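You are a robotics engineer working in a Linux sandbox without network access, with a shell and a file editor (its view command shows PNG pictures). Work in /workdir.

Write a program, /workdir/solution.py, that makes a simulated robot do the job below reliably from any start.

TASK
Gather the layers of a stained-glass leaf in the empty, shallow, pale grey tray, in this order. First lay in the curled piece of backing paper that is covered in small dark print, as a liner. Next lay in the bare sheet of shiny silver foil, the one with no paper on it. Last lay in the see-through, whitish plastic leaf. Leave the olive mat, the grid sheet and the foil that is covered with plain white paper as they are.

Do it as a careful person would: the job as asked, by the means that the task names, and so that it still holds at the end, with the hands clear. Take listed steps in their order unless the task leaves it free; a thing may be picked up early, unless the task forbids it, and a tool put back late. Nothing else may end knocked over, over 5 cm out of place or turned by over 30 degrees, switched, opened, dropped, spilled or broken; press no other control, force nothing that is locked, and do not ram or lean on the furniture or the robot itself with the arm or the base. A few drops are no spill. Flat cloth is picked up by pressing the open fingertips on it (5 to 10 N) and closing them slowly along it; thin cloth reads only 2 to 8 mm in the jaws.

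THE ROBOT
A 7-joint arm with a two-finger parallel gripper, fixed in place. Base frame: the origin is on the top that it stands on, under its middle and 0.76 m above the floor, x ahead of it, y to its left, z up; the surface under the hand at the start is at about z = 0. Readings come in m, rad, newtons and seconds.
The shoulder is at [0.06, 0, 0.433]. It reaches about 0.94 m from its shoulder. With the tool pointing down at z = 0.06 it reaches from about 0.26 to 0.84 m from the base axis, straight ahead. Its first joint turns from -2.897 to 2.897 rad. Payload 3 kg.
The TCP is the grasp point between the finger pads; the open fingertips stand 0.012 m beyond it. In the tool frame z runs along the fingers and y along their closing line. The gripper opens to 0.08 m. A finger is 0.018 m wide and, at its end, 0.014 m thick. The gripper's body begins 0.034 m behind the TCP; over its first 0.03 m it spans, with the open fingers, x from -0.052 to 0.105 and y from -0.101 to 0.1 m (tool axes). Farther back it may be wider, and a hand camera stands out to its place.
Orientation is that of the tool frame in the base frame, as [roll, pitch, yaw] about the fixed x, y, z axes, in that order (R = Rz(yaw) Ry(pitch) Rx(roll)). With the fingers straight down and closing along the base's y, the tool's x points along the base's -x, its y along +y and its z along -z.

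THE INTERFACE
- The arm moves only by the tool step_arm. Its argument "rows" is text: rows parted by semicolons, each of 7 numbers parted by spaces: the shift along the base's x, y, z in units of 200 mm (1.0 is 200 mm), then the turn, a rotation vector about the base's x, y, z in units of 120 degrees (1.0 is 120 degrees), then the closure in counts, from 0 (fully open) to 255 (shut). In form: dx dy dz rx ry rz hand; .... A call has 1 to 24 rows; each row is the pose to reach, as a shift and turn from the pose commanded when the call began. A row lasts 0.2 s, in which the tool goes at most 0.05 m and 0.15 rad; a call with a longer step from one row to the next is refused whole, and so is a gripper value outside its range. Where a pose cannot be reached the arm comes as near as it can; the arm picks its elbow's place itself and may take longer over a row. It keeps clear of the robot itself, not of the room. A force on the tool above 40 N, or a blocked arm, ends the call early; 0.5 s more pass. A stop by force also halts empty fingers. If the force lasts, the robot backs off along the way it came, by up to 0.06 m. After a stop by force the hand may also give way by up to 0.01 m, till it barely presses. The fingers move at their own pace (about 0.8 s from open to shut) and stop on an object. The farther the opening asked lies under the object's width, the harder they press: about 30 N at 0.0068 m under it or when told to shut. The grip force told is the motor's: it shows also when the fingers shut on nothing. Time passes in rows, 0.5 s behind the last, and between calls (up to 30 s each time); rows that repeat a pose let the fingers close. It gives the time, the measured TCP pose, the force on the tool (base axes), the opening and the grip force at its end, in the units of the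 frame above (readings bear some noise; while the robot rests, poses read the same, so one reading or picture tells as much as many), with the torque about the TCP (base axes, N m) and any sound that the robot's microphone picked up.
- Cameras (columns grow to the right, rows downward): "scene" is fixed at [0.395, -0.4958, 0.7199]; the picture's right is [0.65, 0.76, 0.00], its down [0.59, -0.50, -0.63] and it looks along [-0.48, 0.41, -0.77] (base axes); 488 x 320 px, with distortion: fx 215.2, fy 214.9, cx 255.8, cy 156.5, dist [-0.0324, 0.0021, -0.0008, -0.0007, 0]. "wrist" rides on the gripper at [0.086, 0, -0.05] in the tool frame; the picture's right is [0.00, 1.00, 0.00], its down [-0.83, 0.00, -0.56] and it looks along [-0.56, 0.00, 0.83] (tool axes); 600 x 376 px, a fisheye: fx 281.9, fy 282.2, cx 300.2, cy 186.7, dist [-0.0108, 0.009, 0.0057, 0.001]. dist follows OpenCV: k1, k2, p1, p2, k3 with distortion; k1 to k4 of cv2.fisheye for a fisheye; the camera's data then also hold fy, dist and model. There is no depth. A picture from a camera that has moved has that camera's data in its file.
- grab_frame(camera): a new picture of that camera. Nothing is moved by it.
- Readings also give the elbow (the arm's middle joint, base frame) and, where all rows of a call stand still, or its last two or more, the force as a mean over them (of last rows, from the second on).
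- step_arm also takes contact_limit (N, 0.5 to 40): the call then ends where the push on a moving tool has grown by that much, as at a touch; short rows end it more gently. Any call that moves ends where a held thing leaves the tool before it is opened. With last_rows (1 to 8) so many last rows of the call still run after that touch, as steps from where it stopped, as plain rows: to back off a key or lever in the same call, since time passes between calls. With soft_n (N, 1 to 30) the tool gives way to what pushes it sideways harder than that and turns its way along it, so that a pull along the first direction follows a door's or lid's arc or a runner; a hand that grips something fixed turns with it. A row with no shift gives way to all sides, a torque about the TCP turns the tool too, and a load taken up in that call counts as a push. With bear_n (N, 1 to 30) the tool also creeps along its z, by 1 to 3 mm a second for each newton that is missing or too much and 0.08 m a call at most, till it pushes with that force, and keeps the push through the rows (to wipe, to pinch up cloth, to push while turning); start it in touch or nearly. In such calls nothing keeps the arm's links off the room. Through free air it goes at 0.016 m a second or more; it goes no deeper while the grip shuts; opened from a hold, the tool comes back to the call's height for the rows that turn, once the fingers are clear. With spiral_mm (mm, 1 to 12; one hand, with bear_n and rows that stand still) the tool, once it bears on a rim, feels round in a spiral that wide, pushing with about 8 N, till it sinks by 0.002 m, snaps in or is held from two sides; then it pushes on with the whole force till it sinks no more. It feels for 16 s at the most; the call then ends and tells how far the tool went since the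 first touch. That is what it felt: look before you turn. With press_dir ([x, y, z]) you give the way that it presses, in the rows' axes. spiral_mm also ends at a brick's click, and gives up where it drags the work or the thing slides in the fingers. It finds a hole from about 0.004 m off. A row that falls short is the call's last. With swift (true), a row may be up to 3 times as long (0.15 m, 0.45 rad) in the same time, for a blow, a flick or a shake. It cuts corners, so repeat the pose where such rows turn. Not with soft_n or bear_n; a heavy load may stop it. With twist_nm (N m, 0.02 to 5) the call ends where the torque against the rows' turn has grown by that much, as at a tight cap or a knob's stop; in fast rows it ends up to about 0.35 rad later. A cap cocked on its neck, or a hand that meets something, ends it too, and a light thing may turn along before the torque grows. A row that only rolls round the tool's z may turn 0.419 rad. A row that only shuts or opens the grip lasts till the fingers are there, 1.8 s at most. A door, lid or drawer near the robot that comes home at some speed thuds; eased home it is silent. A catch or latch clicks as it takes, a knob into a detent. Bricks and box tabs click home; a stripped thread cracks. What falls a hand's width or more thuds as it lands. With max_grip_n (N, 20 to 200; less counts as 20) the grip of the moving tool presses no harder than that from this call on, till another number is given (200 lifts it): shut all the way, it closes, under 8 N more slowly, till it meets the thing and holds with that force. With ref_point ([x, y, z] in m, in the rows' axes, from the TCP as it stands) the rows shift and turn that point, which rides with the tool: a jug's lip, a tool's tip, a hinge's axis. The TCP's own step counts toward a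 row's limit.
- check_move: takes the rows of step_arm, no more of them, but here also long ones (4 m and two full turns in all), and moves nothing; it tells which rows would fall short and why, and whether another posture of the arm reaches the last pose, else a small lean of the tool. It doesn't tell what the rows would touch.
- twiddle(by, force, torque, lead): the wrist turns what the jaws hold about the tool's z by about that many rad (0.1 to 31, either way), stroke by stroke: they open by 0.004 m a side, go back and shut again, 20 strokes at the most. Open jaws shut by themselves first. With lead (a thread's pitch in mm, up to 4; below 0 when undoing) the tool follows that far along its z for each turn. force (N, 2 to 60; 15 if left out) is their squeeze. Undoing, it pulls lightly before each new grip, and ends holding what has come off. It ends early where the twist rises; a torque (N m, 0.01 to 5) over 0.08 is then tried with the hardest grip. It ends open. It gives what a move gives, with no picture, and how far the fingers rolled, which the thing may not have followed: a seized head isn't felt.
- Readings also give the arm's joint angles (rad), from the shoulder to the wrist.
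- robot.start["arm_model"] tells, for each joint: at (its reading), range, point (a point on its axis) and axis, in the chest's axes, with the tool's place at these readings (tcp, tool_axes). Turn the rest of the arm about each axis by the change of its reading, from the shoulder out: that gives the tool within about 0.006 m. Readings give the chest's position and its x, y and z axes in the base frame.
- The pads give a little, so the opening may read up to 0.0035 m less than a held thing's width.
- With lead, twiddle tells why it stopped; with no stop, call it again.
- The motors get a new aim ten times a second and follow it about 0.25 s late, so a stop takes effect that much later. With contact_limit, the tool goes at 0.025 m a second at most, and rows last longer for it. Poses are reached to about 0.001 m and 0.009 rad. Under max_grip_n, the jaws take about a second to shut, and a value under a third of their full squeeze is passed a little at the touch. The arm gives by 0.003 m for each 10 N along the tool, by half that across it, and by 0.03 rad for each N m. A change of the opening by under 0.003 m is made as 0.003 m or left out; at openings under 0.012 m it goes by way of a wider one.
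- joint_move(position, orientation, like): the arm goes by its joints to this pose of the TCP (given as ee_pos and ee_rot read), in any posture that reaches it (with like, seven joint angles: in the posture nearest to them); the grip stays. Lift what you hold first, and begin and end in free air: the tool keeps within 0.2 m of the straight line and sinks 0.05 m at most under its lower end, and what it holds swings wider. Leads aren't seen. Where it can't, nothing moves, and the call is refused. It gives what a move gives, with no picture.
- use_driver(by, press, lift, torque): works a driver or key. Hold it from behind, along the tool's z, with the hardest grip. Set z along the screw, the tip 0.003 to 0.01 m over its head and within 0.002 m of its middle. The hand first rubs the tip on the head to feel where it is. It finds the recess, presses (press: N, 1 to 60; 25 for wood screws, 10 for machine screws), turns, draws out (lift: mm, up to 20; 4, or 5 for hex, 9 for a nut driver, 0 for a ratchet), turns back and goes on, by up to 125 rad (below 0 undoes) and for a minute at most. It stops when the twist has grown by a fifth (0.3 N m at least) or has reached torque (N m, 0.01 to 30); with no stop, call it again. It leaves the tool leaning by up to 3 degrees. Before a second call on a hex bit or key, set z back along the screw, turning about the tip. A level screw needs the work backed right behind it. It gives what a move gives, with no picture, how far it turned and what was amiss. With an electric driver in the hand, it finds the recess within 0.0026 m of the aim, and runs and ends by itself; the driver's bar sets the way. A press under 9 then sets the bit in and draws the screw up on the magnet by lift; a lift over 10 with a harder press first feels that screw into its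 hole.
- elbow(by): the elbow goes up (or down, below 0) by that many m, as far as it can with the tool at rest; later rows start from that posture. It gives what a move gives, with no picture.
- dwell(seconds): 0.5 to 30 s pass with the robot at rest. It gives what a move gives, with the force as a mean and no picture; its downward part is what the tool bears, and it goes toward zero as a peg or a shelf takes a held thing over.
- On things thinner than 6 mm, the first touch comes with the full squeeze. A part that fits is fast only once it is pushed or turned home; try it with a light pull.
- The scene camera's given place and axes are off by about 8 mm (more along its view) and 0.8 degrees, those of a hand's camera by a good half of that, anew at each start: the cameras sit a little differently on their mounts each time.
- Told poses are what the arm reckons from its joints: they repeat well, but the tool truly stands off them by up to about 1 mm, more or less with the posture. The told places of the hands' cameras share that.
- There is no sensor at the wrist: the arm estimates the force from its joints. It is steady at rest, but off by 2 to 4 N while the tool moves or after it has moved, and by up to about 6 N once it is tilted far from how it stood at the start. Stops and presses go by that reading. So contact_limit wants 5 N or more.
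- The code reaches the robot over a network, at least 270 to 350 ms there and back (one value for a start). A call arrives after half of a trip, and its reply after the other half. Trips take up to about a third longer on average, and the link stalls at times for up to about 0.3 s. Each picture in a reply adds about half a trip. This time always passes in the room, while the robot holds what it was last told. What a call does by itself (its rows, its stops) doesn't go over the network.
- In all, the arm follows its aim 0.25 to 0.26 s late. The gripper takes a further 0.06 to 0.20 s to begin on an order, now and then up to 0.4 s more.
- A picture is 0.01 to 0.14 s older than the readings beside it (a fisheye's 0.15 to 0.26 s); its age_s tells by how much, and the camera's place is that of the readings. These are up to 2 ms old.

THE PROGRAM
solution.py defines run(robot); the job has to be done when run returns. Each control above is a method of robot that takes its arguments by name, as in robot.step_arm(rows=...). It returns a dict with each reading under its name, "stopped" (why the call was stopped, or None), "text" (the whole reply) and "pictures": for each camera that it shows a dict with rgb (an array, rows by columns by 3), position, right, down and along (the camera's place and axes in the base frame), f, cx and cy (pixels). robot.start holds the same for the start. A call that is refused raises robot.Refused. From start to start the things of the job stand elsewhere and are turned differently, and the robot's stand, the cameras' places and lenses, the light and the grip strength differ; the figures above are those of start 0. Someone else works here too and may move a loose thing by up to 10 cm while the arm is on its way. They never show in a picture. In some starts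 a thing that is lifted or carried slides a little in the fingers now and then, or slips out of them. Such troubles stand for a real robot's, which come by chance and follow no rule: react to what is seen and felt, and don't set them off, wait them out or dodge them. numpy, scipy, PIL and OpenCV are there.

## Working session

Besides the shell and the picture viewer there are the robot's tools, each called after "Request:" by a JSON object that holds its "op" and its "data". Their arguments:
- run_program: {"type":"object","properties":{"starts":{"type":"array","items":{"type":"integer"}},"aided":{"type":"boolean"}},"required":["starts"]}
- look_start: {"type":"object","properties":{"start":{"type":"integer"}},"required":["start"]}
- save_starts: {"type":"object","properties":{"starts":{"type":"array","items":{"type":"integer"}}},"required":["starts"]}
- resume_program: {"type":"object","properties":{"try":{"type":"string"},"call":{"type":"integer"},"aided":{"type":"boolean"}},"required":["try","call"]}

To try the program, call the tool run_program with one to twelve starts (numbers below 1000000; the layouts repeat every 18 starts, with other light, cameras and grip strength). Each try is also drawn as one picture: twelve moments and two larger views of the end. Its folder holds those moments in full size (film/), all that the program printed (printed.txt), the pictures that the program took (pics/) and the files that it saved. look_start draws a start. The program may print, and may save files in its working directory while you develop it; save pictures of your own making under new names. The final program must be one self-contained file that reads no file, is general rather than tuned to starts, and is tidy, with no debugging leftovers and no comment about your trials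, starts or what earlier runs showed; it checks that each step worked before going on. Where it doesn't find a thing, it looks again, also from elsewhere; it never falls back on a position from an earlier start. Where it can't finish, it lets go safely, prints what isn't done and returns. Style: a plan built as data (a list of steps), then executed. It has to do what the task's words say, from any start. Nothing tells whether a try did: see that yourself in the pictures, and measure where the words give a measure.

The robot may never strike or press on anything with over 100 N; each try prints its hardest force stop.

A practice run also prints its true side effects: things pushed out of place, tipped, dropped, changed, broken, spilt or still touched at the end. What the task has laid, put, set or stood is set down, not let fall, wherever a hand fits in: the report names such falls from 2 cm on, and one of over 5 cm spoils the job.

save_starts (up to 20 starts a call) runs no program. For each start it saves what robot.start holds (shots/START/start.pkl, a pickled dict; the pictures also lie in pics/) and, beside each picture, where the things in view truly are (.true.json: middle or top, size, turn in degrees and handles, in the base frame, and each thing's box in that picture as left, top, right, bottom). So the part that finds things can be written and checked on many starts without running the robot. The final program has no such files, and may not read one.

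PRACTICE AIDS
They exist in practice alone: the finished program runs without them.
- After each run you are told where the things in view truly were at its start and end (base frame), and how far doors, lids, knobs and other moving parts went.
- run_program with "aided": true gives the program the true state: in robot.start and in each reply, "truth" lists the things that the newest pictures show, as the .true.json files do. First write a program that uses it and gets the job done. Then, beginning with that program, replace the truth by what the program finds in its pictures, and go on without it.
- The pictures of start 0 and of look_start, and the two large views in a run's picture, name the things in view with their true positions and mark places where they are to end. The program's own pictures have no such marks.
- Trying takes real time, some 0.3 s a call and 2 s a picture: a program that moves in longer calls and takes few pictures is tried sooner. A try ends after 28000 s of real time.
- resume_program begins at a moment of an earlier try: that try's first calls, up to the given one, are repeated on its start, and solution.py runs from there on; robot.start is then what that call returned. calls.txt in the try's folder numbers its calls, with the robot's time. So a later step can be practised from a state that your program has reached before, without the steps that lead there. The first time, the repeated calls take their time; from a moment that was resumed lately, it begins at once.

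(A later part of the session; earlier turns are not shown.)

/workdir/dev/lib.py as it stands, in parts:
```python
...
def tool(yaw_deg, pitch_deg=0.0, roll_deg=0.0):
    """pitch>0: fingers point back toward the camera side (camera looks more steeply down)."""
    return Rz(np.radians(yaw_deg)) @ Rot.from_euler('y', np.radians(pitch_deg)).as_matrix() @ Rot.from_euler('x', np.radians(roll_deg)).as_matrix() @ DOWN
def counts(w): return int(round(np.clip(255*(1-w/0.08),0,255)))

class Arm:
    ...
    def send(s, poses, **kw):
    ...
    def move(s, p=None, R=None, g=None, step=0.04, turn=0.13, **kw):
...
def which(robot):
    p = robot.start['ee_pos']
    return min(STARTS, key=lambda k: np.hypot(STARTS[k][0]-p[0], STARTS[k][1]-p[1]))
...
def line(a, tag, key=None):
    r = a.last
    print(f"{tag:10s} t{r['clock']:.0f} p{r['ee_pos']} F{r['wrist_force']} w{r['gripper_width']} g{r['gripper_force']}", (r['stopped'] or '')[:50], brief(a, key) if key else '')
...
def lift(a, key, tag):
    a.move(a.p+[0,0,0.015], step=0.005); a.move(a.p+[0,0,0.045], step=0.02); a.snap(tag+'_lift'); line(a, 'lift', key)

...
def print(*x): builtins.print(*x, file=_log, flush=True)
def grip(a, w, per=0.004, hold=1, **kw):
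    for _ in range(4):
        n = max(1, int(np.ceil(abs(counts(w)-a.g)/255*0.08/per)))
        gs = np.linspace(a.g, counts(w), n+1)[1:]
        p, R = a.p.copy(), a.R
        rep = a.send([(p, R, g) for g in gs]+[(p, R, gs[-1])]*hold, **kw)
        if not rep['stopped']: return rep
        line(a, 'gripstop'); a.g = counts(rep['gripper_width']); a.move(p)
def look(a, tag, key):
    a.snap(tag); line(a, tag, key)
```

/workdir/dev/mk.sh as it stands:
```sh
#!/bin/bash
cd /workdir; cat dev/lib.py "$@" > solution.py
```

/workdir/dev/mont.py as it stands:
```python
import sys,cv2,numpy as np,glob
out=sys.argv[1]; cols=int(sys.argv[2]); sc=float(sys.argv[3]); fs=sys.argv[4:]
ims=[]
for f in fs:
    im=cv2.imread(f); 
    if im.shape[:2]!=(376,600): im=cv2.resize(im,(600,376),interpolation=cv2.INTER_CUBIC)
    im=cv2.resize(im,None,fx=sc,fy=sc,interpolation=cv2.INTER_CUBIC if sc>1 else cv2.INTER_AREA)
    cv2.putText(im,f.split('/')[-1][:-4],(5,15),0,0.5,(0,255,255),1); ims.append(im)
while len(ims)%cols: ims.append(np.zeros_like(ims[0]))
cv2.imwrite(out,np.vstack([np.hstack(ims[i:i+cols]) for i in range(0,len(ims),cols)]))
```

Request:
{"op": "run_program", "data": {"starts": [7,9,2,15,6,10], "aided": true}}

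```text
start 7: the program ran to its end; ended at 51 s after 27 calls; force stops 0; side effects: none; picture: runs/007_start7/film.png
truly, at the start (base frame, m): printed backing paper middle [0.298, 0.165, 0.004], its own corners [[0.289, 0.118, 0.01], [0.357, 0.119, 0.001], [0.356, 0.213, 0.0], [0.287, 0.212, 0.01]], 77% lying open; marker tray middle [0.205, 0.537, 0.011], turned 1.0 degrees; flat foil piece middle [0.58, 0.1, 0.0], its own corners [[0.514, 0.045, 0.0], [0.653, 0.055, 0.0], [0.646, 0.155, 0.0], [0.507, 0.145, 0.0]], 100% lying open; uncolored acetate leaf middle [0.135, 0.402, 0.0], its own corners [[0.101, 0.393, 0.0], [0.145, 0.367, 0.0], [0.164, 0.41, 0.0], [0.127, 0.436, 0.0]], 100% lying open; marker middle [0.384, 0.274, 0.008], turned 5.0 degrees; brush tip cap middle [0.41, 0.263, 0.008], turned 176.0 degrees; marker middle [0.413, 0.308, 0.008], turned 176.0 degrees; fine tip cap middle [0.397, 0.35, 0.008], turned 28.0 degrees; brush tip cap middle [0.377, 0.229, 0.008], turned -23.0 degrees; marker middle [0.449, 0.31, 0.007], turned 9.0 degrees; brush tip cap middle [0.457, 0.265, 0.007], turned 9.0 degrees; marker middle [0.475, 0.261, 0.007], turned -176.0 degrees; fine tip cap middle [0.47, 0.338, 0.007], turned -176.0 degrees; fine tip cap middle [0.419, 0.385, 0.007], turned 176.0 degrees; fine tip cap middle [0.437, 0.386, 0.007], turned 9.0 degrees; brush tip cap middle [0.478, 0.216, 0.007], turned -176.0 degrees
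truly, at the end (base frame, m): printed backing paper middle [0.298, 0.165, 0.004], its own corners [[0.289, 0.118, 0.01], [0.357, 0.119, 0.001], [0.356, 0.213, 0.0], [0.287, 0.212, 0.01]], 77% lying open; marker tray middle [0.205, 0.537, 0.011], turned 1.0 degrees; flat foil piece middle [0.581, 0.078, 0.005], its own corners [[0.513, 0.039, 0.0], [0.651, 0.043, 0.0], [0.649, 0.117, 0.0], [0.511, 0.112, 0.0]], 83% lying open; uncolored acetate leaf middle [0.135, 0.402, 0.0], its own corners [[0.101, 0.393, 0.0], [0.145, 0.367, 0.0], [0.164, 0.41, 0.0], [0.127, 0.436, 0.0]], 100% lying open; ink pad middle [0.73, 0.125, 0.008], turned 0.0 degrees; brush tip cap middle [0.478, 0.216, 0.007], turned -176.0 degrees; card with a powdered leaf middle [0.585, 0.275, 0.0], its own corners [[0.635, 0.199, 0.0], [0.64, 0.347, 0.0], [0.535, 0.351, 0.0], [0.53, 0.203, 0.0]], 100% lying open; marker middle [0.475, 0.261, 0.007], turned -176.0 degrees; brush tip cap middle [0.457, 0.265, 0.007], turned 9.0 degrees; brush tip cap middle [0.41, 0.263, 0.008], turned 176.0 degrees; brush tip cap middle [0.377, 0.229, 0.008], turned -23.0 degrees; felt ink dauber middle [0.83, 0.16, 0.032], turned 0.0 degrees; wood block stamp middle [0.835, 0.09, 0.014], turned 6.0 degrees; marker middle [0.449, 0.31, 0.007], turned 9.0 degrees; marker middle [0.384, 0.274, 0.008], turned 5.0 degrees; marker middle [0.413, 0.308, 0.008], turned 176.0 degrees

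start 9: the program ran to its end; ended at 60 s after 27 calls; force stops 0; side effects: none; picture: runs/007_start9/film.png
truly, at the start (base frame, m): printed backing paper middle [0.298, 0.165, 0.004], its own corners [[0.289, 0.118, 0.01], [0.357, 0.119, 0.001], [0.356, 0.213, 0.0], [0.287, 0.212, 0.01]], 77% lying open; marker tray middle [0.237, 0.525, 0.011], turned 166.0 degrees; flat foil piece middle [0.58, 0.1, 0.0], its own corners [[0.514, 0.045, 0.0], [0.653, 0.055, 0.0], [0.646, 0.155, 0.0], [0.507, 0.145, 0.0]], 100% lying open; uncolored acetate leaf middle [0.135, 0.402, 0.0], its own corners [[0.101, 0.393, 0.0], [0.145, 0.367, 0.0], [0.164, 0.41, 0.0], [0.127, 0.436, 0.0]], 100% lying open; brush tip cap middle [0.41, 0.263, 0.008], turned 176.0 degrees; marker middle [0.384, 0.274, 0.008], turned 5.0 degrees; marker middle [0.413, 0.308, 0.008], turned 176.0 degrees; brush tip cap middle [0.377, 0.229, 0.008], turned -23.0 degrees; brush tip cap middle [0.457, 0.265, 0.007], turned 9.0 degrees; marker middle [0.449, 0.31, 0.007], turned 9.0 degrees; fine tip cap middle [0.397, 0.35, 0.008], turned 28.0 degrees; marker middle [0.475, 0.261, 0.007], turned -176.0 degrees; fine tip cap middle [0.47, 0.338, 0.007], turned -176.0 degrees; brush tip cap middle [0.478, 0.216, 0.007], turned -176.0 degrees; fine tip cap middle [0.419, 0.385, 0.007], turned 176.0 degrees; fine tip cap middle [0.437, 0.386, 0.007], turned 9.0 degrees
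truly, at the end (base frame, m): printed backing paper middle [0.298, 0.165, 0.004], its own corners [[0.289, 0.118, 0.01], [0.357, 0.119, 0.001], [0.356, 0.213, 0.0], [0.287, 0.212, 0.01]], 77% lying open; marker tray middle [0.237, 0.525, 0.011], turned 166.0 degrees; flat foil piece middle [0.581, 0.095, 0.006], its own corners [[0.514, 0.045, 0.008], [0.653, 0.056, 0.012], [0.648, 0.145, 0.007], [0.508, 0.136, 0.01]], 100% lying open; uncolored acetate leaf middle [0.135, 0.402, 0.0], its own corners [[0.101, 0.393, 0.0], [0.145, 0.367, 0.0], [0.164, 0.41, 0.0], [0.127, 0.436, 0.0]], 100% lying open; ink pad middle [0.73, 0.125, 0.008], turned 0.0 degrees; brush tip cap middle [0.478, 0.216, 0.007], turned -176.0 degrees; card with a powdered leaf middle [0.585, 0.275, 0.0], its own corners [[0.635, 0.199, 0.0], [0.64, 0.347, 0.0], [0.535, 0.351, 0.0], [0.53, 0.203, 0.0]], 100% lying open; marker middle [0.475, 0.261, 0.007], turned -176.0 degrees; brush tip cap middle [0.457, 0.265, 0.007], turned 9.0 degrees; brush tip cap middle [0.41, 0.263, 0.008], turned 176.0 degrees; brush tip cap middle [0.377, 0.229, 0.008], turned -23.0 degrees; felt ink dauber middle [0.83, 0.16, 0.032], turned 0.0 degrees; wood block stamp middle [0.835, 0.09, 0.014], turned 6.0 degrees; marker middle [0.449, 0.31, 0.007], turned 9.0 degrees; marker middle [0.384, 0.274, 0.008], turned 5.0 degrees; marker middle [0.413, 0.308, 0.008], turned 176.0 degrees

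start 2: the program ran to its end; ended at 43 s after 22 calls; force stops 1, the hardest at 40 N; side effects: none; picture: runs/007_start2/film.png
truly, at the start (base frame, m): printed backing paper middle [0.298, 0.165, 0.004], its own corners [[0.289, 0.118, 0.01], [0.357, 0.119, 0.001], [0.356, 0.213, 0.0], [0.287, 0.212, 0.01]], 77% lying open; marker tray middle [0.224, 0.564, 0.011], turned -170.0 degrees; flat foil piece middle [0.58, 0.1, 0.0], its own corners [[0.514, 0.045, 0.0], [0.653, 0.055, 0.0], [0.646, 0.155, 0.0], [0.507, 0.145, 0.0]], 100% lying open; uncolored acetate leaf middle [0.135, 0.402, 0.0], its own corners [[0.101, 0.393, 0.0], [0.145, 0.367, 0.0], [0.164, 0.41, 0.0], [0.127, 0.436, 0.0]], 100% lying open; bone folder middle [0.263, 0.39, 0.003], turned 8.0 degrees; pen pot middle [0.05, 0.585, 0.049], turned 0.0 degrees; white backing paper middle [0.191, 0.195, 0.003], its own corners [[0.13, 0.134, 0.001], [0.221, 0.18, 0.018], [0.257, 0.255, 0.007], [0.11, 0.222, 0.001]], 95% lying open; grid paper sheet middle [0.198, 0.2, 0.0], its own corners [[-0.018, 0.06, 0.0], [0.414, 0.06, 0.0], [0.414, 0.34, 0.0], [-0.018, 0.34, 0.0]], 100% lying open; pencil middle [-0.07, 0.4, 0.004], turned 80.0 degrees; crinkled foil piece middle [0.186, 0.184, 0.002], its own corners [[0.131, 0.123, 0.0], [0.243, 0.15, 0.004], [0.239, 0.244, 0.004], [0.115, 0.216, 0.001]], 100% lying open; glue bottle middle [-0.05, 0.6, 0.088], turned 0.0 degrees; silicone mat middle [0.233, 0.167, 0.001], its own corners [[0.184, 0.074, 0.001], [0.326, 0.118, 0.001], [0.283, 0.26, 0.001], [0.14, 0.216, 0.001]], 100% lying open; fine tip cap middle [0.397, 0.35, 0.008], turned 28.0 degrees; marker middle [0.384, 0.274, 0.008], turned 5.0 degrees; lid middle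 [0.39, 0.59, 0.066], turned 0.0 degrees; eraser middle [-0.12, 0.285, 0.006], turned 15.0 degrees
truly, at the end (base frame, m): printed backing paper middle [0.298, 0.165, 0.004], its own corners [[0.289, 0.118, 0.01], [0.357, 0.119, 0.001], [0.356, 0.213, 0.0], [0.287, 0.212, 0.01]], 77% lying open; marker tray middle [0.224, 0.564, 0.011], turned -170.0 degrees; flat foil piece middle [0.58, 0.1, 0.0], its own corners [[0.514, 0.045, 0.0], [0.653, 0.055, 0.0], [0.646, 0.155, 0.0], [0.507, 0.145, 0.0]], 100% lying open; uncolored acetate leaf middle [0.131, 0.399, 0.01], its own corners [[0.108, 0.379, 0.004], [0.147, 0.373, 0.021], [0.151, 0.412, 0.003], [0.117, 0.427, 0.007]], 85% lying open; bone folder middle [0.263, 0.39, 0.003], turned 8.0 degrees; pen pot middle [0.05, 0.585, 0.049], turned 0.0 degrees; pencil middle [-0.07, 0.4, 0.004], turned 80.0 degrees; grid paper sheet middle [0.198, 0.2, 0.0], its own corners [[-0.018, 0.06, 0.0], [0.414, 0.06, 0.0], [0.414, 0.34, 0.0], [-0.018, 0.34, 0.0]], 100% lying open; white backing paper middle [0.191, 0.195, 0.003], its own corners [[0.13, 0.134, 0.001], [0.221, 0.18, 0.018], [0.257, 0.255, 0.007], [0.11, 0.222, 0.001]], 95% lying open; crinkled foil piece middle [0.186, 0.184, 0.002], its own corners [[0.131, 0.123, 0.0], [0.243, 0.15, 0.004], [0.239, 0.244, 0.004], [0.115, 0.216, 0.001]], 100% lying open; silicone mat middle [0.233, 0.167, 0.001], its own corners [[0.184, 0.074, 0.001], [0.326, 0.118, 0.001], [0.283, 0.26, 0.001], [0.14, 0.216, 0.001]], 100% lying open; glue bottle middle [-0.05, 0.6, 0.088], turned 0.0 degrees; fine tip cap middle [0.397, 0.35, 0.008], turned 28.0 degrees; marker middle [0.384, 0.274, 0.008], turned 5.0 degrees; fine tip cap middle [0.419, 0.385, 0.007], turned 176.0 degrees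; marker middle [0.413, 0.308, 0.008], turned 176.0 degrees

start 15: the program ran to its end; ended at 37 s after 22 calls; force stops 1, the hardest at 40 N; side effects: none; picture: runs/007_start15/film.png
truly, at the start (base frame, m): printed backing paper middle [0.298, 0.165, 0.004], its own corners [[0.289, 0.118, 0.01], [0.357, 0.119, 0.001], [0.356, 0.213, 0.0], [0.287, 0.212, 0.01]], 77% lying open; marker tray middle [0.214, 0.562, 0.011], turned -85.0 degrees; flat foil piece middle [0.58, 0.1, 0.0], its own corners [[0.514, 0.045, 0.0], [0.653, 0.055, 0.0], [0.646, 0.155, 0.0], [0.507, 0.145, 0.0]], 100% lying open; uncolored acetate leaf middle [0.135, 0.402, 0.0], its own corners [[0.101, 0.393, 0.0], [0.145, 0.367, 0.0], [0.164, 0.41, 0.0], [0.127, 0.436, 0.0]], 100% lying open; glue bottle middle [-0.05, 0.6, 0.088], turned 0.0 degrees; pen pot middle [0.05, 0.585, 0.049], turned 0.0 degrees; pencil middle [-0.07, 0.4, 0.004], turned 80.0 degrees; glue stick middle [-0.12, 0.61, 0.049], turned 0.0 degrees; eraser middle [-0.12, 0.285, 0.006], turned 15.0 degrees; embossing folder cover middle [-0.3, 0.422, 0.049], turned to -0.0 degrees (shut 0.0, open 99.0); press bed middle [-0.3, 0.425, 0.04], slid to 0.0 (shut 0.0, open 0.23); bone folder middle [0.263, 0.39, 0.003], turned 8.0 degrees; tape dispenser middle [-0.27, 0.595, 0.036], turned 0.0 degrees; white backing paper middle [0.191, 0.195, 0.003], its own corners [[0.13, 0.134, 0.001], [0.221, 0.18, 0.018], [0.257, 0.255, 0.007], [0.11, 0.222, 0.001]], 95% lying open; cream card middle [-0.105, 0.14, 0.0], its own corners [[-0.05, 0.068, 0.0], [-0.055, 0.216, 0.0], [-0.16, 0.212, 0.0], [-0.155, 0.064, 0.0]], 100% lying open; grid paper sheet middle [0.198, 0.2, 0.0], its own corners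 [[-0.018, 0.06, 0.0], [0.414, 0.06, 0.0], [0.414, 0.34, 0.0], [-0.018, 0.34, 0.0]], 100% lying open
truly, at the end (base frame, m): printed backing paper middle [0.298, 0.165, 0.004], its own corners [[0.289, 0.118, 0.01], [0.357, 0.119, 0.001], [0.356, 0.213, 0.0], [0.287, 0.212, 0.01]], 77% lying open; marker tray middle [0.214, 0.562, 0.011], turned -85.0 degrees; flat foil piece middle [0.58, 0.1, 0.0], its own corners [[0.514, 0.045, 0.0], [0.653, 0.055, 0.0], [0.646, 0.155, 0.0], [0.507, 0.145, 0.0]], 100% lying open; uncolored acetate leaf middle [0.132, 0.403, 0.005], its own corners [[0.102, 0.389, 0.0], [0.146, 0.371, 0.007], [0.155, 0.415, 0.001], [0.119, 0.435, 0.006]], 100% lying open; bone folder middle [0.263, 0.39, 0.003], turned 8.0 degrees; pen pot middle [0.05, 0.585, 0.049], turned 0.0 degrees; pencil middle [-0.07, 0.4, 0.004], turned 80.0 degrees; grid paper sheet middle [0.198, 0.2, 0.0], its own corners [[-0.018, 0.06, 0.0], [0.414, 0.06, 0.0], [0.414, 0.34, 0.0], [-0.018, 0.34, 0.0]], 100% lying open; white backing paper middle [0.191, 0.195, 0.003], its own corners [[0.13, 0.134, 0.001], [0.221, 0.18, 0.018], [0.257, 0.255, 0.007], [0.11, 0.222, 0.001]], 95% lying open; crinkled foil piece middle [0.186, 0.184, 0.002], its own corners [[0.131, 0.123, 0.0], [0.243, 0.15, 0.004], [0.239, 0.244, 0.004], [0.115, 0.216, 0.001]], 100% lying open; silicone mat middle [0.233, 0.167, 0.001], its own corners [[0.184, 0.074, 0.001], [0.326, 0.118, 0.001], [0.283, 0.26, 0.001], [0.14, 0.216, 0.001]], 100% lying open; glue bottle middle [-0.05, 0.6, 0.088], turned 0.0 degrees; fine tip cap middle [0.397, 0.35, 0.008], turned 28.0 degrees; marker middle [0.384, 0.274, 0.008], turned 5.0 degrees; fine tip cap middle [0.419, 0.385, 0.007], turned 176.0 degrees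; marker middle [0.413, 0.308, 0.008], turned 176.0 degrees
truly, parts that move: embossing folder cover turns from 0 (shut) to 99 (open) degrees: -0 at the start, -0 to -0 on the way, -0 at the end; press bed slides from 0 (shut) to 230 (open) mm: 0 at the start, 0 to 0 on the way, 0 at the end

start 6: the program ran to its end; ended at 45 s after 21 calls; force stops 0; side effects: none; picture: runs/007_start6/film.png
truly, at the start (base frame, m): printed backing paper middle [0.298, 0.165, 0.004], its own corners [[0.289, 0.118, 0.01], [0.357, 0.119, 0.001], [0.356, 0.213, 0.0], [0.287, 0.212, 0.01]], 77% lying open; marker tray middle [0.232, 0.519, 0.011], turned 9.0 degrees; flat foil piece middle [0.58, 0.1, 0.0], its own corners [[0.514, 0.045, 0.0], [0.653, 0.055, 0.0], [0.646, 0.155, 0.0], [0.507, 0.145, 0.0]], 100% lying open; uncolored acetate leaf middle [0.135, 0.402, 0.0], its own corners [[0.101, 0.393, 0.0], [0.145, 0.367, 0.0], [0.164, 0.41, 0.0], [0.127, 0.436, 0.0]], 100% lying open; marker middle [0.384, 0.274, 0.008], turned 5.0 degrees; fine tip cap middle [0.397, 0.35, 0.008], turned 28.0 degrees; bone folder middle [0.263, 0.39, 0.003], turned 8.0 degrees; marker middle [0.413, 0.308, 0.008], turned 176.0 degrees; brush tip cap middle [0.377, 0.229, 0.008], turned -23.0 degrees; brush tip cap middle [0.41, 0.263, 0.008], turned 176.0 degrees; fine tip cap middle [0.419, 0.385, 0.007], turned 176.0 degrees; marker middle [0.449, 0.31, 0.007], turned 9.0 degrees; fine tip cap middle [0.437, 0.386, 0.007], turned 9.0 degrees; brush tip cap middle [0.457, 0.265, 0.007], turned 9.0 degrees; fine tip cap middle [0.47, 0.338, 0.007], turned -176.0 degrees; marker middle [0.475, 0.261, 0.007], turned -176.0 degrees
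truly, at the end (base frame, m): printed backing paper middle [0.22, 0.51, 0.007], its own corners [[0.266, 0.479, 0.005], [0.263, 0.574, 0.004], [0.169, 0.567, 0.004], [0.178, 0.498, 0.005]], 77% lying open; marker tray middle [0.232, 0.519, 0.011], turned 9.0 degrees; flat foil piece middle [0.58, 0.1, 0.0], its own corners [[0.514, 0.045, 0.0], [0.653, 0.055, 0.0], [0.646, 0.155, 0.0], [0.507, 0.145, 0.0]], 100% lying open; uncolored acetate leaf middle [0.135, 0.402, 0.0], its own corners [[0.101, 0.393, 0.0], [0.145, 0.367, 0.0], [0.164, 0.41, 0.0], [0.127, 0.436, 0.0]], 100% lying open; bone folder middle [0.263, 0.39, 0.003], turned 8.0 degrees; lid middle [0.39, 0.59, 0.066], turned 0.0 degrees; bead jar middle [0.39, 0.59, 0.034], turned 0.0 degrees; fine tip cap middle [0.419, 0.385, 0.007], turned 176.0 degrees; fine tip cap middle [0.397, 0.35, 0.008], turned 83.0 degrees; pen pot middle [0.05, 0.585, 0.049], turned 0.0 degrees; marker middle [0.413, 0.308, 0.008], turned 176.0 degrees; marker middle [0.384, 0.274, 0.008], turned 92.0 degrees; marker middle [0.449, 0.31, 0.007], turned 9.0 degrees; alcohol spray bottle middle [0.5, 0.59, 0.112], turned 0.0 degrees; brush tip cap middle [0.41, 0.263, 0.008], turned 176.0 degrees; brush tip cap middle [0.377, 0.229, 0.008], turned -103.0 degrees

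start 10: the program ran to its end; ended at 40 s after 21 calls; force stops 0; side effects: none; picture: runs/007_start10/film.png
truly, at the start (base frame, m): printed backing paper middle [0.298, 0.165, 0.004], its own corners [[0.289, 0.118, 0.01], [0.357, 0.119, 0.001], [0.356, 0.213, 0.0], [0.287, 0.212, 0.01]], 77% lying open; marker tray middle [0.243, 0.528, 0.011], turned -88.0 degrees; flat foil piece middle [0.58, 0.1, 0.0], its own corners [[0.514, 0.045, 0.0], [0.653, 0.055, 0.0], [0.646, 0.155, 0.0], [0.507, 0.145, 0.0]], 100% lying open; uncolored acetate leaf middle [0.135, 0.402, 0.0], its own corners [[0.101, 0.393, 0.0], [0.145, 0.367, 0.0], [0.164, 0.41, 0.0], [0.127, 0.436, 0.0]], 100% lying open; sponge middle [0.575, 0.435, 0.016]; fine tip cap middle [0.47, 0.338, 0.007], turned -176.0 degrees; card with a powdered leaf middle [0.585, 0.275, 0.0], its own corners [[0.635, 0.199, 0.0], [0.64, 0.347, 0.0], [0.535, 0.351, 0.0], [0.53, 0.203, 0.0]], 100% lying open; marker middle [0.449, 0.31, 0.007], turned 9.0 degrees; marker middle [0.475, 0.261, 0.007], turned -176.0 degrees; fine tip cap middle [0.437, 0.386, 0.007], turned 9.0 degrees; alcohol spray bottle trigger middle [0.469, 0.59, 0.18], turned to -0.0 degrees (shut 0.0, open 20.0); brush tip cap middle [0.457, 0.265, 0.007], turned 9.0 degrees; heat tool switch middle [0.758, 0.329, 0.047], turned to -12.0 degrees (shut -12.0, open 12.0); fine tip cap middle [0.419, 0.385, 0.007], turned 176.0 degrees; marker middle [0.413, 0.308, 0.008], turned 176.0 degrees; brush tip cap middle [0.478, 0.216, 0.007], turned -176.0 degrees
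truly, at the end (base frame, m): printed backing paper middle [0.228, 0.515, 0.006], its own corners [[0.277, 0.497, 0.004], [0.268, 0.579, 0.004], [0.175, 0.569, 0.004], [0.184, 0.501, 0.005]], 77% lying open; marker tray middle [0.243, 0.528, 0.011], turned -88.0 degrees; flat foil piece middle [0.58, 0.1, 0.0], its own corners [[0.514, 0.045, 0.0], [0.653, 0.055, 0.0], [0.646, 0.155, 0.0], [0.507, 0.145, 0.0]], 100% lying open; uncolored acetate leaf middle [0.135, 0.402, 0.0], its own corners [[0.101, 0.393, 0.0], [0.145, 0.367, 0.0], [0.164, 0.41, 0.0], [0.127, 0.436, 0.0]], 100% lying open; bone folder middle [0.263, 0.39, 0.003], turned 8.0 degrees; lid middle [0.39, 0.59, 0.066], turned 0.0 degrees; bead jar middle [0.39, 0.59, 0.034], turned 0.0 degrees; fine tip cap middle [0.419, 0.385, 0.007], turned 176.0 degrees; fine tip cap middle [0.397, 0.35, 0.008], turned 28.0 degrees; fine tip cap middle [0.437, 0.386, 0.007], turned 9.0 degrees; marker middle [0.413, 0.308, 0.008], turned 176.0 degrees; pen pot middle [0.05, 0.585, 0.049], turned 0.0 degrees; marker middle [0.384, 0.274, 0.008], turned 5.0 degrees; alcohol spray bottle trigger middle [0.469, 0.59, 0.18], turned to -0.0 degrees (shut 0.0, open 20.0); marker middle [0.449, 0.31, 0.007], turned 9.0 degrees; fine tip cap middle [0.47, 0.338, 0.007], turned -176.0 degrees
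truly, parts that move: alcohol spray bottle trigger turns from 0 (shut) to 20 (open) degrees: -0 at the start, -0 to -0 on the way, -0 at the end; heat tool switch turns from -12 (shut) to 12 (open) degrees: -12 at the start, -12 to -12 on the way, -12 at the end
```

```bash
cd /workdir; for s in 7 9 2 15 6 10; do echo "== $s"; grep -v "^touch\|^press" runs/007_start$s/log.txt; done; python3 dev/mont.py pics/m.png 6 0.5 runs/007_start7/x*.png runs/007_start9/x*.png  runs/007_start2/x0[1-5]*.png runs/007_start2/x05*.png runs/007_start15/x*.png runs/007_start15/x05*.png runs/007_start6/x*.png runs/007_start10/x*.png
```

```text
== 7
closed     t20 p[0.5804, 0.1005, 0.0135] F[-0.3, 0.0, 5.2] w0.0017 g6.1  
lift       t22 p[0.5797, 0.1003, 0.0709] F[-0.2, 0.9, 1.3] w0.0017 g5.4  c[0.579, 0.1, 0.057] top 0.083 open 0.48 z[0.043, 0.045, 0.043, 0.044]
carried    t26 p[0.5786, 0.0998, 0.0798] F[-1.8, 1.3, 1.2] w0.0017 g5.5  c[0.579, 0.1, 0.066] top 0.092 open 0.49 z[0.052, 0.054, 0.053, 0.053]
opened     t33 p[0.579, 0.1002, 0.0178] F[-0.2, 0.1, 0.2] w0.0655 g0.0  c[0.579, 0.1, 0.005] top 0.024 open 0.74 z[0.0, 0.0, 0.0, 0.0]
lift       t37 p[0.5785, 0.0994, 0.0774] F[-1.0, -0.1, -0.7] w0.0655 g0.0  c[0.579, 0.1, 0.005] top 0.024 open 0.74 z[0.0, 0.0, 0.0, 0.0]
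smoothed   t47 p[0.5795, 0.1, 0.0134] F[-0.5, -0.2, -0.2] w0.0699 g0.1  c[0.581, 0.077, 0.005] top 0.024 open 0.83 z[0.0, 0.0, 0.0, 0.0]
lift       t51 p[0.5791, 0.0997, 0.0717] F[0.7, -0.5, 0.5] w0.0699 g0.1  c[0.581, 0.078, 0.005] top 0.023 open 0.83 z[0.0, 0.0, 0.0, 0.0]
== 9
closed     t14 p[0.5803, 0.1003, 0.0132] F[-0.7, 0.5, 3.8] w0.0078 g1.2  
lift       t18 p[0.5798, 0.0999, 0.071] F[-1.2, -0.7, -0.1] w0.0094 g0.1  c[0.58, 0.101, 0.005] top 0.025 open 0.73 z[0.0, 0.0, 0.0, 0.0]
carried    t21 p[0.5798, 0.0992, 0.0796] F[-1.1, -0.8, -0.8] w0.0094 g0.1  c[0.58, 0.101, 0.005] top 0.025 open 0.73 z[0.0, 0.0, 0.0, 0.0]
opened     t28 p[0.5795, 0.0999, 0.0178] F[-0.3, -1.3, 0.0] w0.0665 g0.0  c[0.58, 0.1, 0.005] top 0.025 open 0.76 z[0.0, 0.0, 0.0, 0.0]
lift       t31 p[0.5792, 0.0992, 0.0774] F[-1.2, 0.3, -1.4] w0.0665 g0.0  c[0.58, 0.1, 0.005] top 0.025 open 0.76 z[0.0, 0.0, 0.0, 0.0]
smoothed   t56 p[0.5799, 0.0992, 0.0131] F[-0.3, 1.7, -0.6] w0.0697 g0.0  c[0.58, 0.098, 0.003] top 0.014 open 1.0 z[0.004, 0.014, 0.004, 0.01]
lift       t59 p[0.5789, 0.0998, 0.0717] F[-0.6, -0.8, 0.3] w0.0697 g0.1  c[0.581, 0.095, 0.006] top 0.013 open 1.0 z[0.008, 0.012, 0.007, 0.01]
== 2
gripstop   t11 p[0.1346, 0.404, 0.0142] F[1.6, -0.7, 3.9] w0.0224 g2.2 stopped in row 6: the force on the tool passed its 
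closed     t20 p[0.1362, 0.4048, 0.0155] F[0.9, 0.0, 6.1] w0.0063 g13.8  
lift       t24 p[0.1359, 0.4035, 0.0726] F[1.0, 0.1, 0.2] w0.002 g30.0  c[0.135, 0.401, 0.058] top 0.082 open 0.53 z[0.05, 0.072, 0.049, 0.046]
carried    t27 p[0.1351, 0.4029, 0.0853] F[0.2, 0.1, 0.7] w0.002 g30.2  c[0.135, 0.401, 0.07] top 0.094 open 0.53 z[0.063, 0.084, 0.062, 0.058]
opened     t34 p[0.1355, 0.4034, 0.0267] F[0.3, 0.2, 1.7] w0.0663 g0.1  c[0.131, 0.399, 0.01] top 0.029 open 0.85 z[0.004, 0.021, 0.003, 0.007]
lift       t38 p[0.1351, 0.4032, 0.0867] F[0.8, -0.6, 0.1] w0.0663 g0.0  c[0.131, 0.399, 0.01] top 0.029 open 0.85 z[0.004, 0.021, 0.003, 0.007]
later      t38 p[0.1351, 0.4032, 0.0867] F[0.8, -0.6, 0.1] w0.0663 g0.0  c[0.131, 0.399, 0.01] top 0.029 open 0.85 z[0.004, 0.021, 0.003, 0.007]
== 15
gripstop   t13 p[0.1357, 0.4038, 0.0148] F[-0.5, -0.3, 5.2] w0.0175 g1.7 stopped in row 9: the held thing left the tool; th 
STOP stopped in row 1: the force on the tool passed its limit at 40 N (the readings are from after the stop); the commanded pose is now the measured one
closed     t16 p[0.1354, 0.4037, 0.0148] F[0.1, -0.5, 4.4] w0.0175 g1.7  
lift       t19 p[0.1351, 0.4036, 0.0737] F[-1.5, 1.1, 1.2] w0.0172 g0.7  c[0.135, 0.402, 0.063] top 0.081 open 0.64 z[0.048, 0.072, 0.055, 0.057]
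carried    t22 p[0.1353, 0.4026, 0.0796] F[-0.3, 1.0, 1.2] w0.0172 g1.1  c[0.135, 0.4, 0.069] top 0.087 open 0.63 z[0.054, 0.078, 0.061, 0.063]
opened     t29 p[0.1354, 0.4016, 0.0209] F[0.0, 1.1, 0.5] w0.0659 g0.1  c[0.132, 0.403, 0.005] top 0.011 open 1.0 z[0.0, 0.007, 0.001, 0.006]
lift       t32 p[0.1357, 0.4017, 0.0809] F[-0.4, 1.2, -0.3] w0.0659 g0.1  c[0.132, 0.403, 0.005] top 0.011 open 1.0 z[0.0, 0.007, 0.001, 0.006]
later      t32 p[0.1357, 0.4017, 0.0809] F[-0.4, 1.2, -0.3] w0.0659 g0.1  c[0.132, 0.403, 0.005] top 0.011 open 1.0 z[0.0, 0.007, 0.001, 0.006]
== 6
closed     t17 p[0.2746, 0.1349, 0.019] F[-2.9, 1.1, 0.0] w0.0019 g15.1  
lift       t20 p[0.2753, 0.1349, 0.0792] F[-2.8, 1.1, -1.4] w0.0019 g14.9  c[0.312, 0.164, 0.055] top 0.085 open 0.71 z[0.069, 0.03, 0.028, 0.063]
over       t27 p[0.2517, 0.4787, 0.1295] F[-1.4, 0.1, -1.3] w0.0019 g14.5  c[0.225, 0.516, 0.107] top 0.135 open 0.73 z[0.12, 0.082, 0.081, 0.117]
low        t30 p[0.2519, 0.4784, 0.0592] F[-0.3, 0.3, -0.8] w0.0019 g14.8  c[0.224, 0.516, 0.037] top 0.065 open 0.73 z[0.05, 0.012, 0.011, 0.047]
down       t32 p[0.2523, 0.4789, 0.0228] F[-2.3, 1.1, -0.5] w0.0019 g14.9  c[0.225, 0.518, 0.009] top 0.029 open 0.78 z[0.013, 0.004, 0.004, 0.011]
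opened     t41 p[0.2524, 0.4788, 0.0227] F[-2.4, 1.0, -0.6] w0.0551 g0.0  c[0.22, 0.51, 0.007] top 0.021 open 0.77 z[0.005, 0.004, 0.004, 0.005]
lift       t45 p[0.2517, 0.4783, 0.0826] F[-0.8, 0.5, -2.8] w0.0551 g0.1  c[0.22, 0.51, 0.007] top 0.021 open 0.77 z[0.005, 0.004, 0.004, 0.005]
== 10
closed     t12 p[0.2752, 0.1355, 0.0187] F[-0.6, 0.0, 0.8] w0.0072 g0.6  
lift       t16 p[0.2749, 0.1354, 0.079] F[0.5, -0.2, -1.5] w0.0072 g0.2  c[0.31, 0.171, 0.064] top 0.084 open 0.78 z[0.069, 0.048, 0.053, 0.07]
over       t22 p[0.2629, 0.4876, 0.1293] F[0.3, 0.1, 1.9] w0.0072 g0.3  c[0.227, 0.522, 0.116] top 0.135 open 0.8 z[0.119, 0.106, 0.11, 0.119]
low        t25 p[0.263, 0.488, 0.059] F[-0.2, 0.9, -0.7] w0.0072 g0.4  c[0.227, 0.523, 0.046] top 0.065 open 0.8 z[0.049, 0.037, 0.04, 0.048]
down       t27 p[0.2628, 0.4872, 0.0224] F[0.0, 0.6, 0.9] w0.0072 g0.3  c[0.227, 0.523, 0.011] top 0.027 open 0.79 z[0.011, 0.004, 0.006, 0.015]
opened     t36 p[0.2626, 0.4872, 0.0223] F[-0.1, 0.6, 0.8] w0.0551 g0.0  c[0.228, 0.515, 0.006] top 0.019 open 0.77 z[0.004, 0.004, 0.004, 0.005]
lift       t39 p[0.2633, 0.4874, 0.0824] F[1.1, -0.8, -0.9] w0.0551 g0.1  c[0.228, 0.515, 0.006] top 0.019 open 0.77 z[0.004, 0.004, 0.004, 0.005]
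```

View /workdir/pics/m.png

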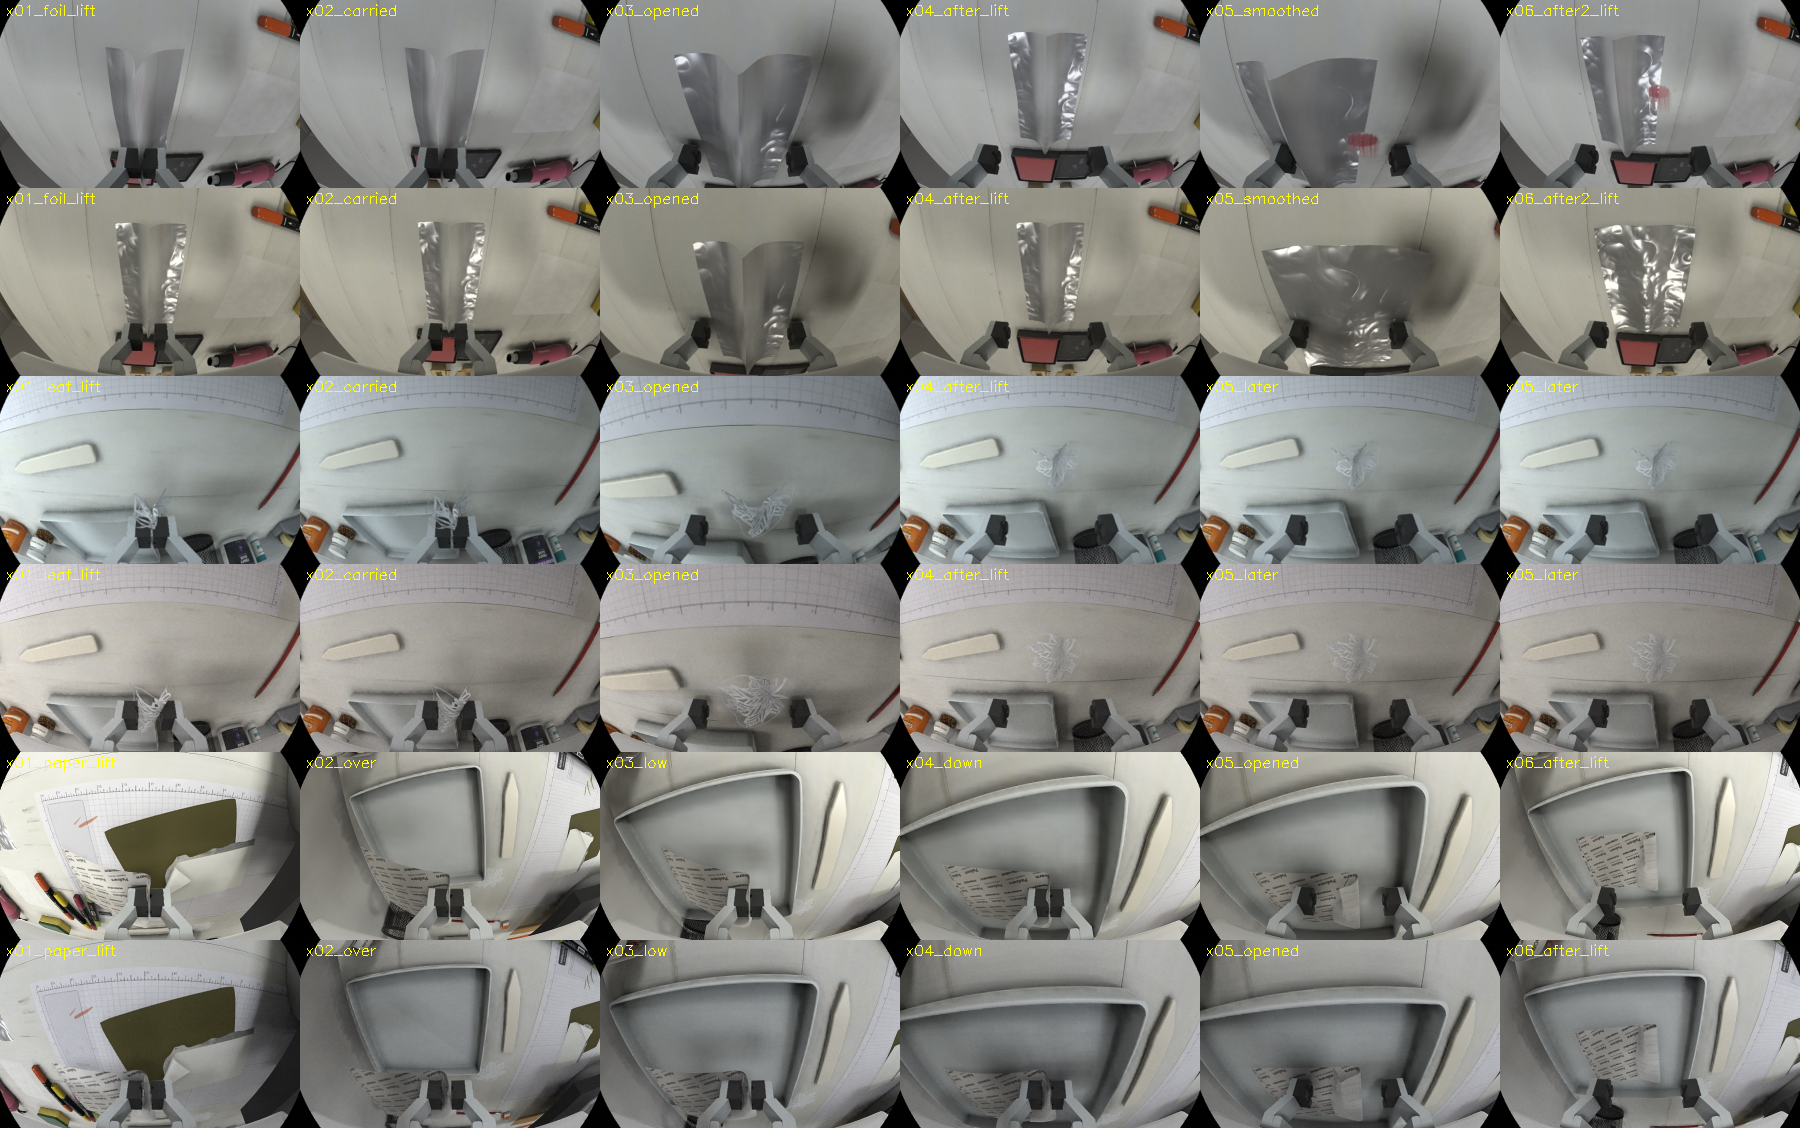

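```bash
cd /workdir; cat > dev/geo.py <<'EOF'
import numpy as np, cv2, pickle
def project(pic, P):
    d = np.asarray(P, float) - pic['position']
    x, y, z = d @ pic['right'], d @ pic['down'], d @ pic['along']
    k = pic['dist']
    if pic['model'] == 'fisheye':
        r = np.hypot(x, y) + 1e-12; th = np.arctan2(r, z); t2 = th*th
        s = th*(1+t2*(k[0]+t2*(k[1]+t2*(k[2]+t2*k[3]))))/r
        return pic['cx']+pic['f']*x*s, pic['cy']+pic['fy']*y*s, th < 1.05
    x, y = x/z, y/z; r2 = x*x+y*y; q = 1+r2*(k[0]+r2*(k[1]+r2*k[4]))
    return pic['cx']+pic['f']*(x*q+2*k[2]*x*y+k[3]*(r2+2*x*x)), pic['cy']+pic['fy']*(y*q+k[2]*(r2+2*y*y)+2*k[3]*x*y), z > 0
def ortho(pic, x0, x1, y0, y1, res, z=0.0):
    X, Y = np.meshgrid(np.arange(x0, x1, res), np.arange(y1, y0, -res))
    u, v, ok = project(pic, np.dstack([X, Y, np.full_like(X, z)]))
    im = cv2.remap(pic['rgb'], u.astype('f'), v.astype('f'), cv2.INTER_CUBIC)
    im[~ok] = 0
    return im
EOF
python3 -c "
import sys; sys.path.insert(0,'dev')
from geo import *
o=[]
for f,b in (('x09_leaf_lo',(0.085,0.185,0.352,0.452)),('x08_leaf_hi',(0.085,0.185,0.352,0.452))):
    pic=pickle.load(open(f'runs/003_start7/{f}.pkl','rb'))['pic']
    im=ortho(pic,*b,0.0002)[:500,:500].astype('f'); g=im.mean(2); im=np.clip((im-np.percentile(g,2))*4,0,255).astype('u1').copy()
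    for c in [[0.101, 0.393], [0.145, 0.367], [0.164, 0.41], [0.127, 0.436],[0.141, 0.437],[0.101, 0.401],[0.13, 0.367],[0.164, 0.386],[.135,.402]]:
        cv2.circle(im,(int((c[0]-b[0])/0.0002),int((b[3]-c[1])/0.0002)),3,(255,0,0),-1)
    o.append(im)
pic=pickle.load(open(f'runs/003_start7/x03_paper_90.pkl','rb'))['pic']
o.append(ortho(pic,0.19,0.39,0.07,0.27,0.0004)[:500,:500])
cv2.imwrite('pics/m.png',np.hstack(o)[...,::-1])
"
```

```text
(no output)
```

View /workdir/pics/m.png

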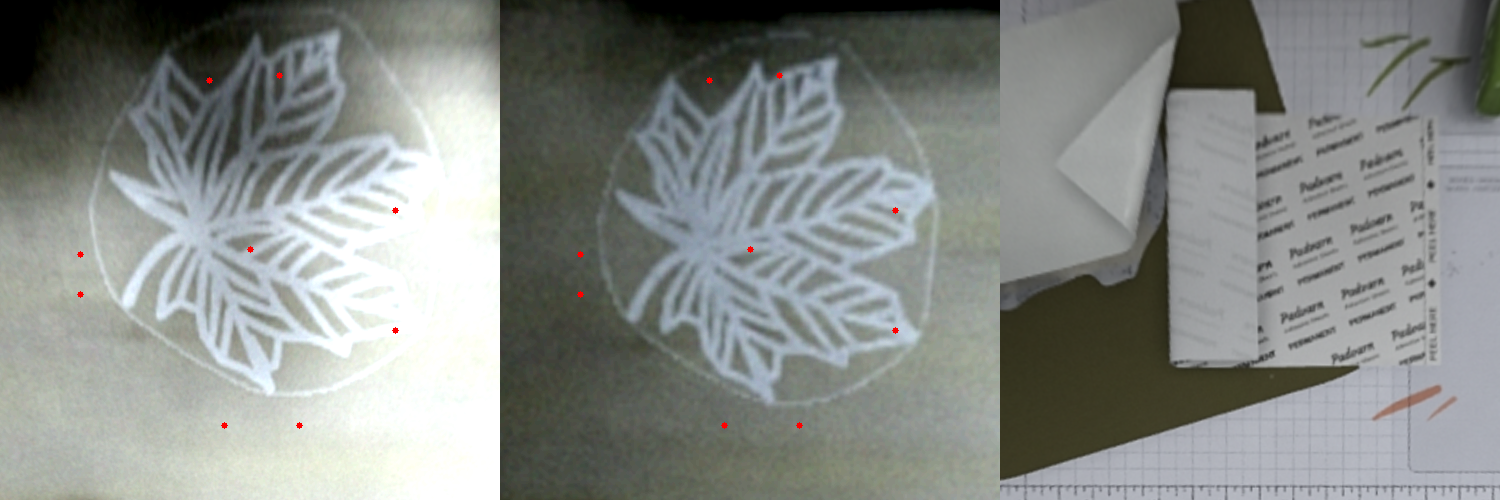

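```bash
cd /workdir; cat >> dev/lib.py <<'EOF'

def press(a, xy, R, w, force, z0=0.02):
    a.move([xy[0], xy[1], z0+0.03], R, counts(w))
    a.move([xy[0], xy[1], z0], R, step=0.015)
    f0 = a.last['wrist_force'][2]
    a.send([([xy[0], xy[1], z0-0.002*k], a.R, a.g) for k in range(1, 9)], contact_limit=5); line(a,'touch')
    for _ in range(3):
        err = force-(a.last['wrist_force'][2]-f0)
        if abs(err) < 1.2: break
        a.move(a.p-[0,0,err*0.0003]); line(a,'press')
    a.f0 = f0
def centre(a, key):
    return np.array([t for n,t in a.truth.items() if key in n][0]['centre'][:2])
EOF
cat > dev/e5.py <<'EOF'
V = {0:(90,.046,12,.032,0),3:(90,.046,16,.026,0),5:(90,.050,12,.034,0),6:(90,.050,12,.028,0),
     7:(90,.050,16,.028,1),8:(90,.046,16,.026,1),9:(90,.042,16,.024,1),10:(90,.046,9,.026,1),
     2:(60,.050,12,.030,1),15:(30,.050,12,.030,1),4:(0,.052,12,.032,1),14:(135,.050,12,.030,1)}
def run(robot):
    a = Arm(robot); k = which(robot); yaw,w0,F,w1,relief = V[k]; print(V[k])
    c = centre(a,'acetate')-[0.002,0]
    a.move([c[0],c[1],0.2], tool(yaw))
    press(a, c, tool(yaw), w0, F)
    if relief:
        grip(a, w0-0.008, per=0.003); look(a,'bow','acetate')
        a.move(np.array([c[0],c[1],a.last['ee_pos'][2]+0.0005])); 
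    grip(a, w1, per=0.003); look(a,'closed','acetate')
    lift(a, 'acetate', 'leaf')
    a.move([c[0],c[1]-0.07,0.08]); a.move([c[0],c[1],0.08]); look(a,'carried','acetate')
    a.move([c[0],c[1],0.024], step=0.01); grip(a, 0.07); lift(a,'acetate','after')
EOF
dev/mk.sh dev/e5.py
```

```text
(no output)
```

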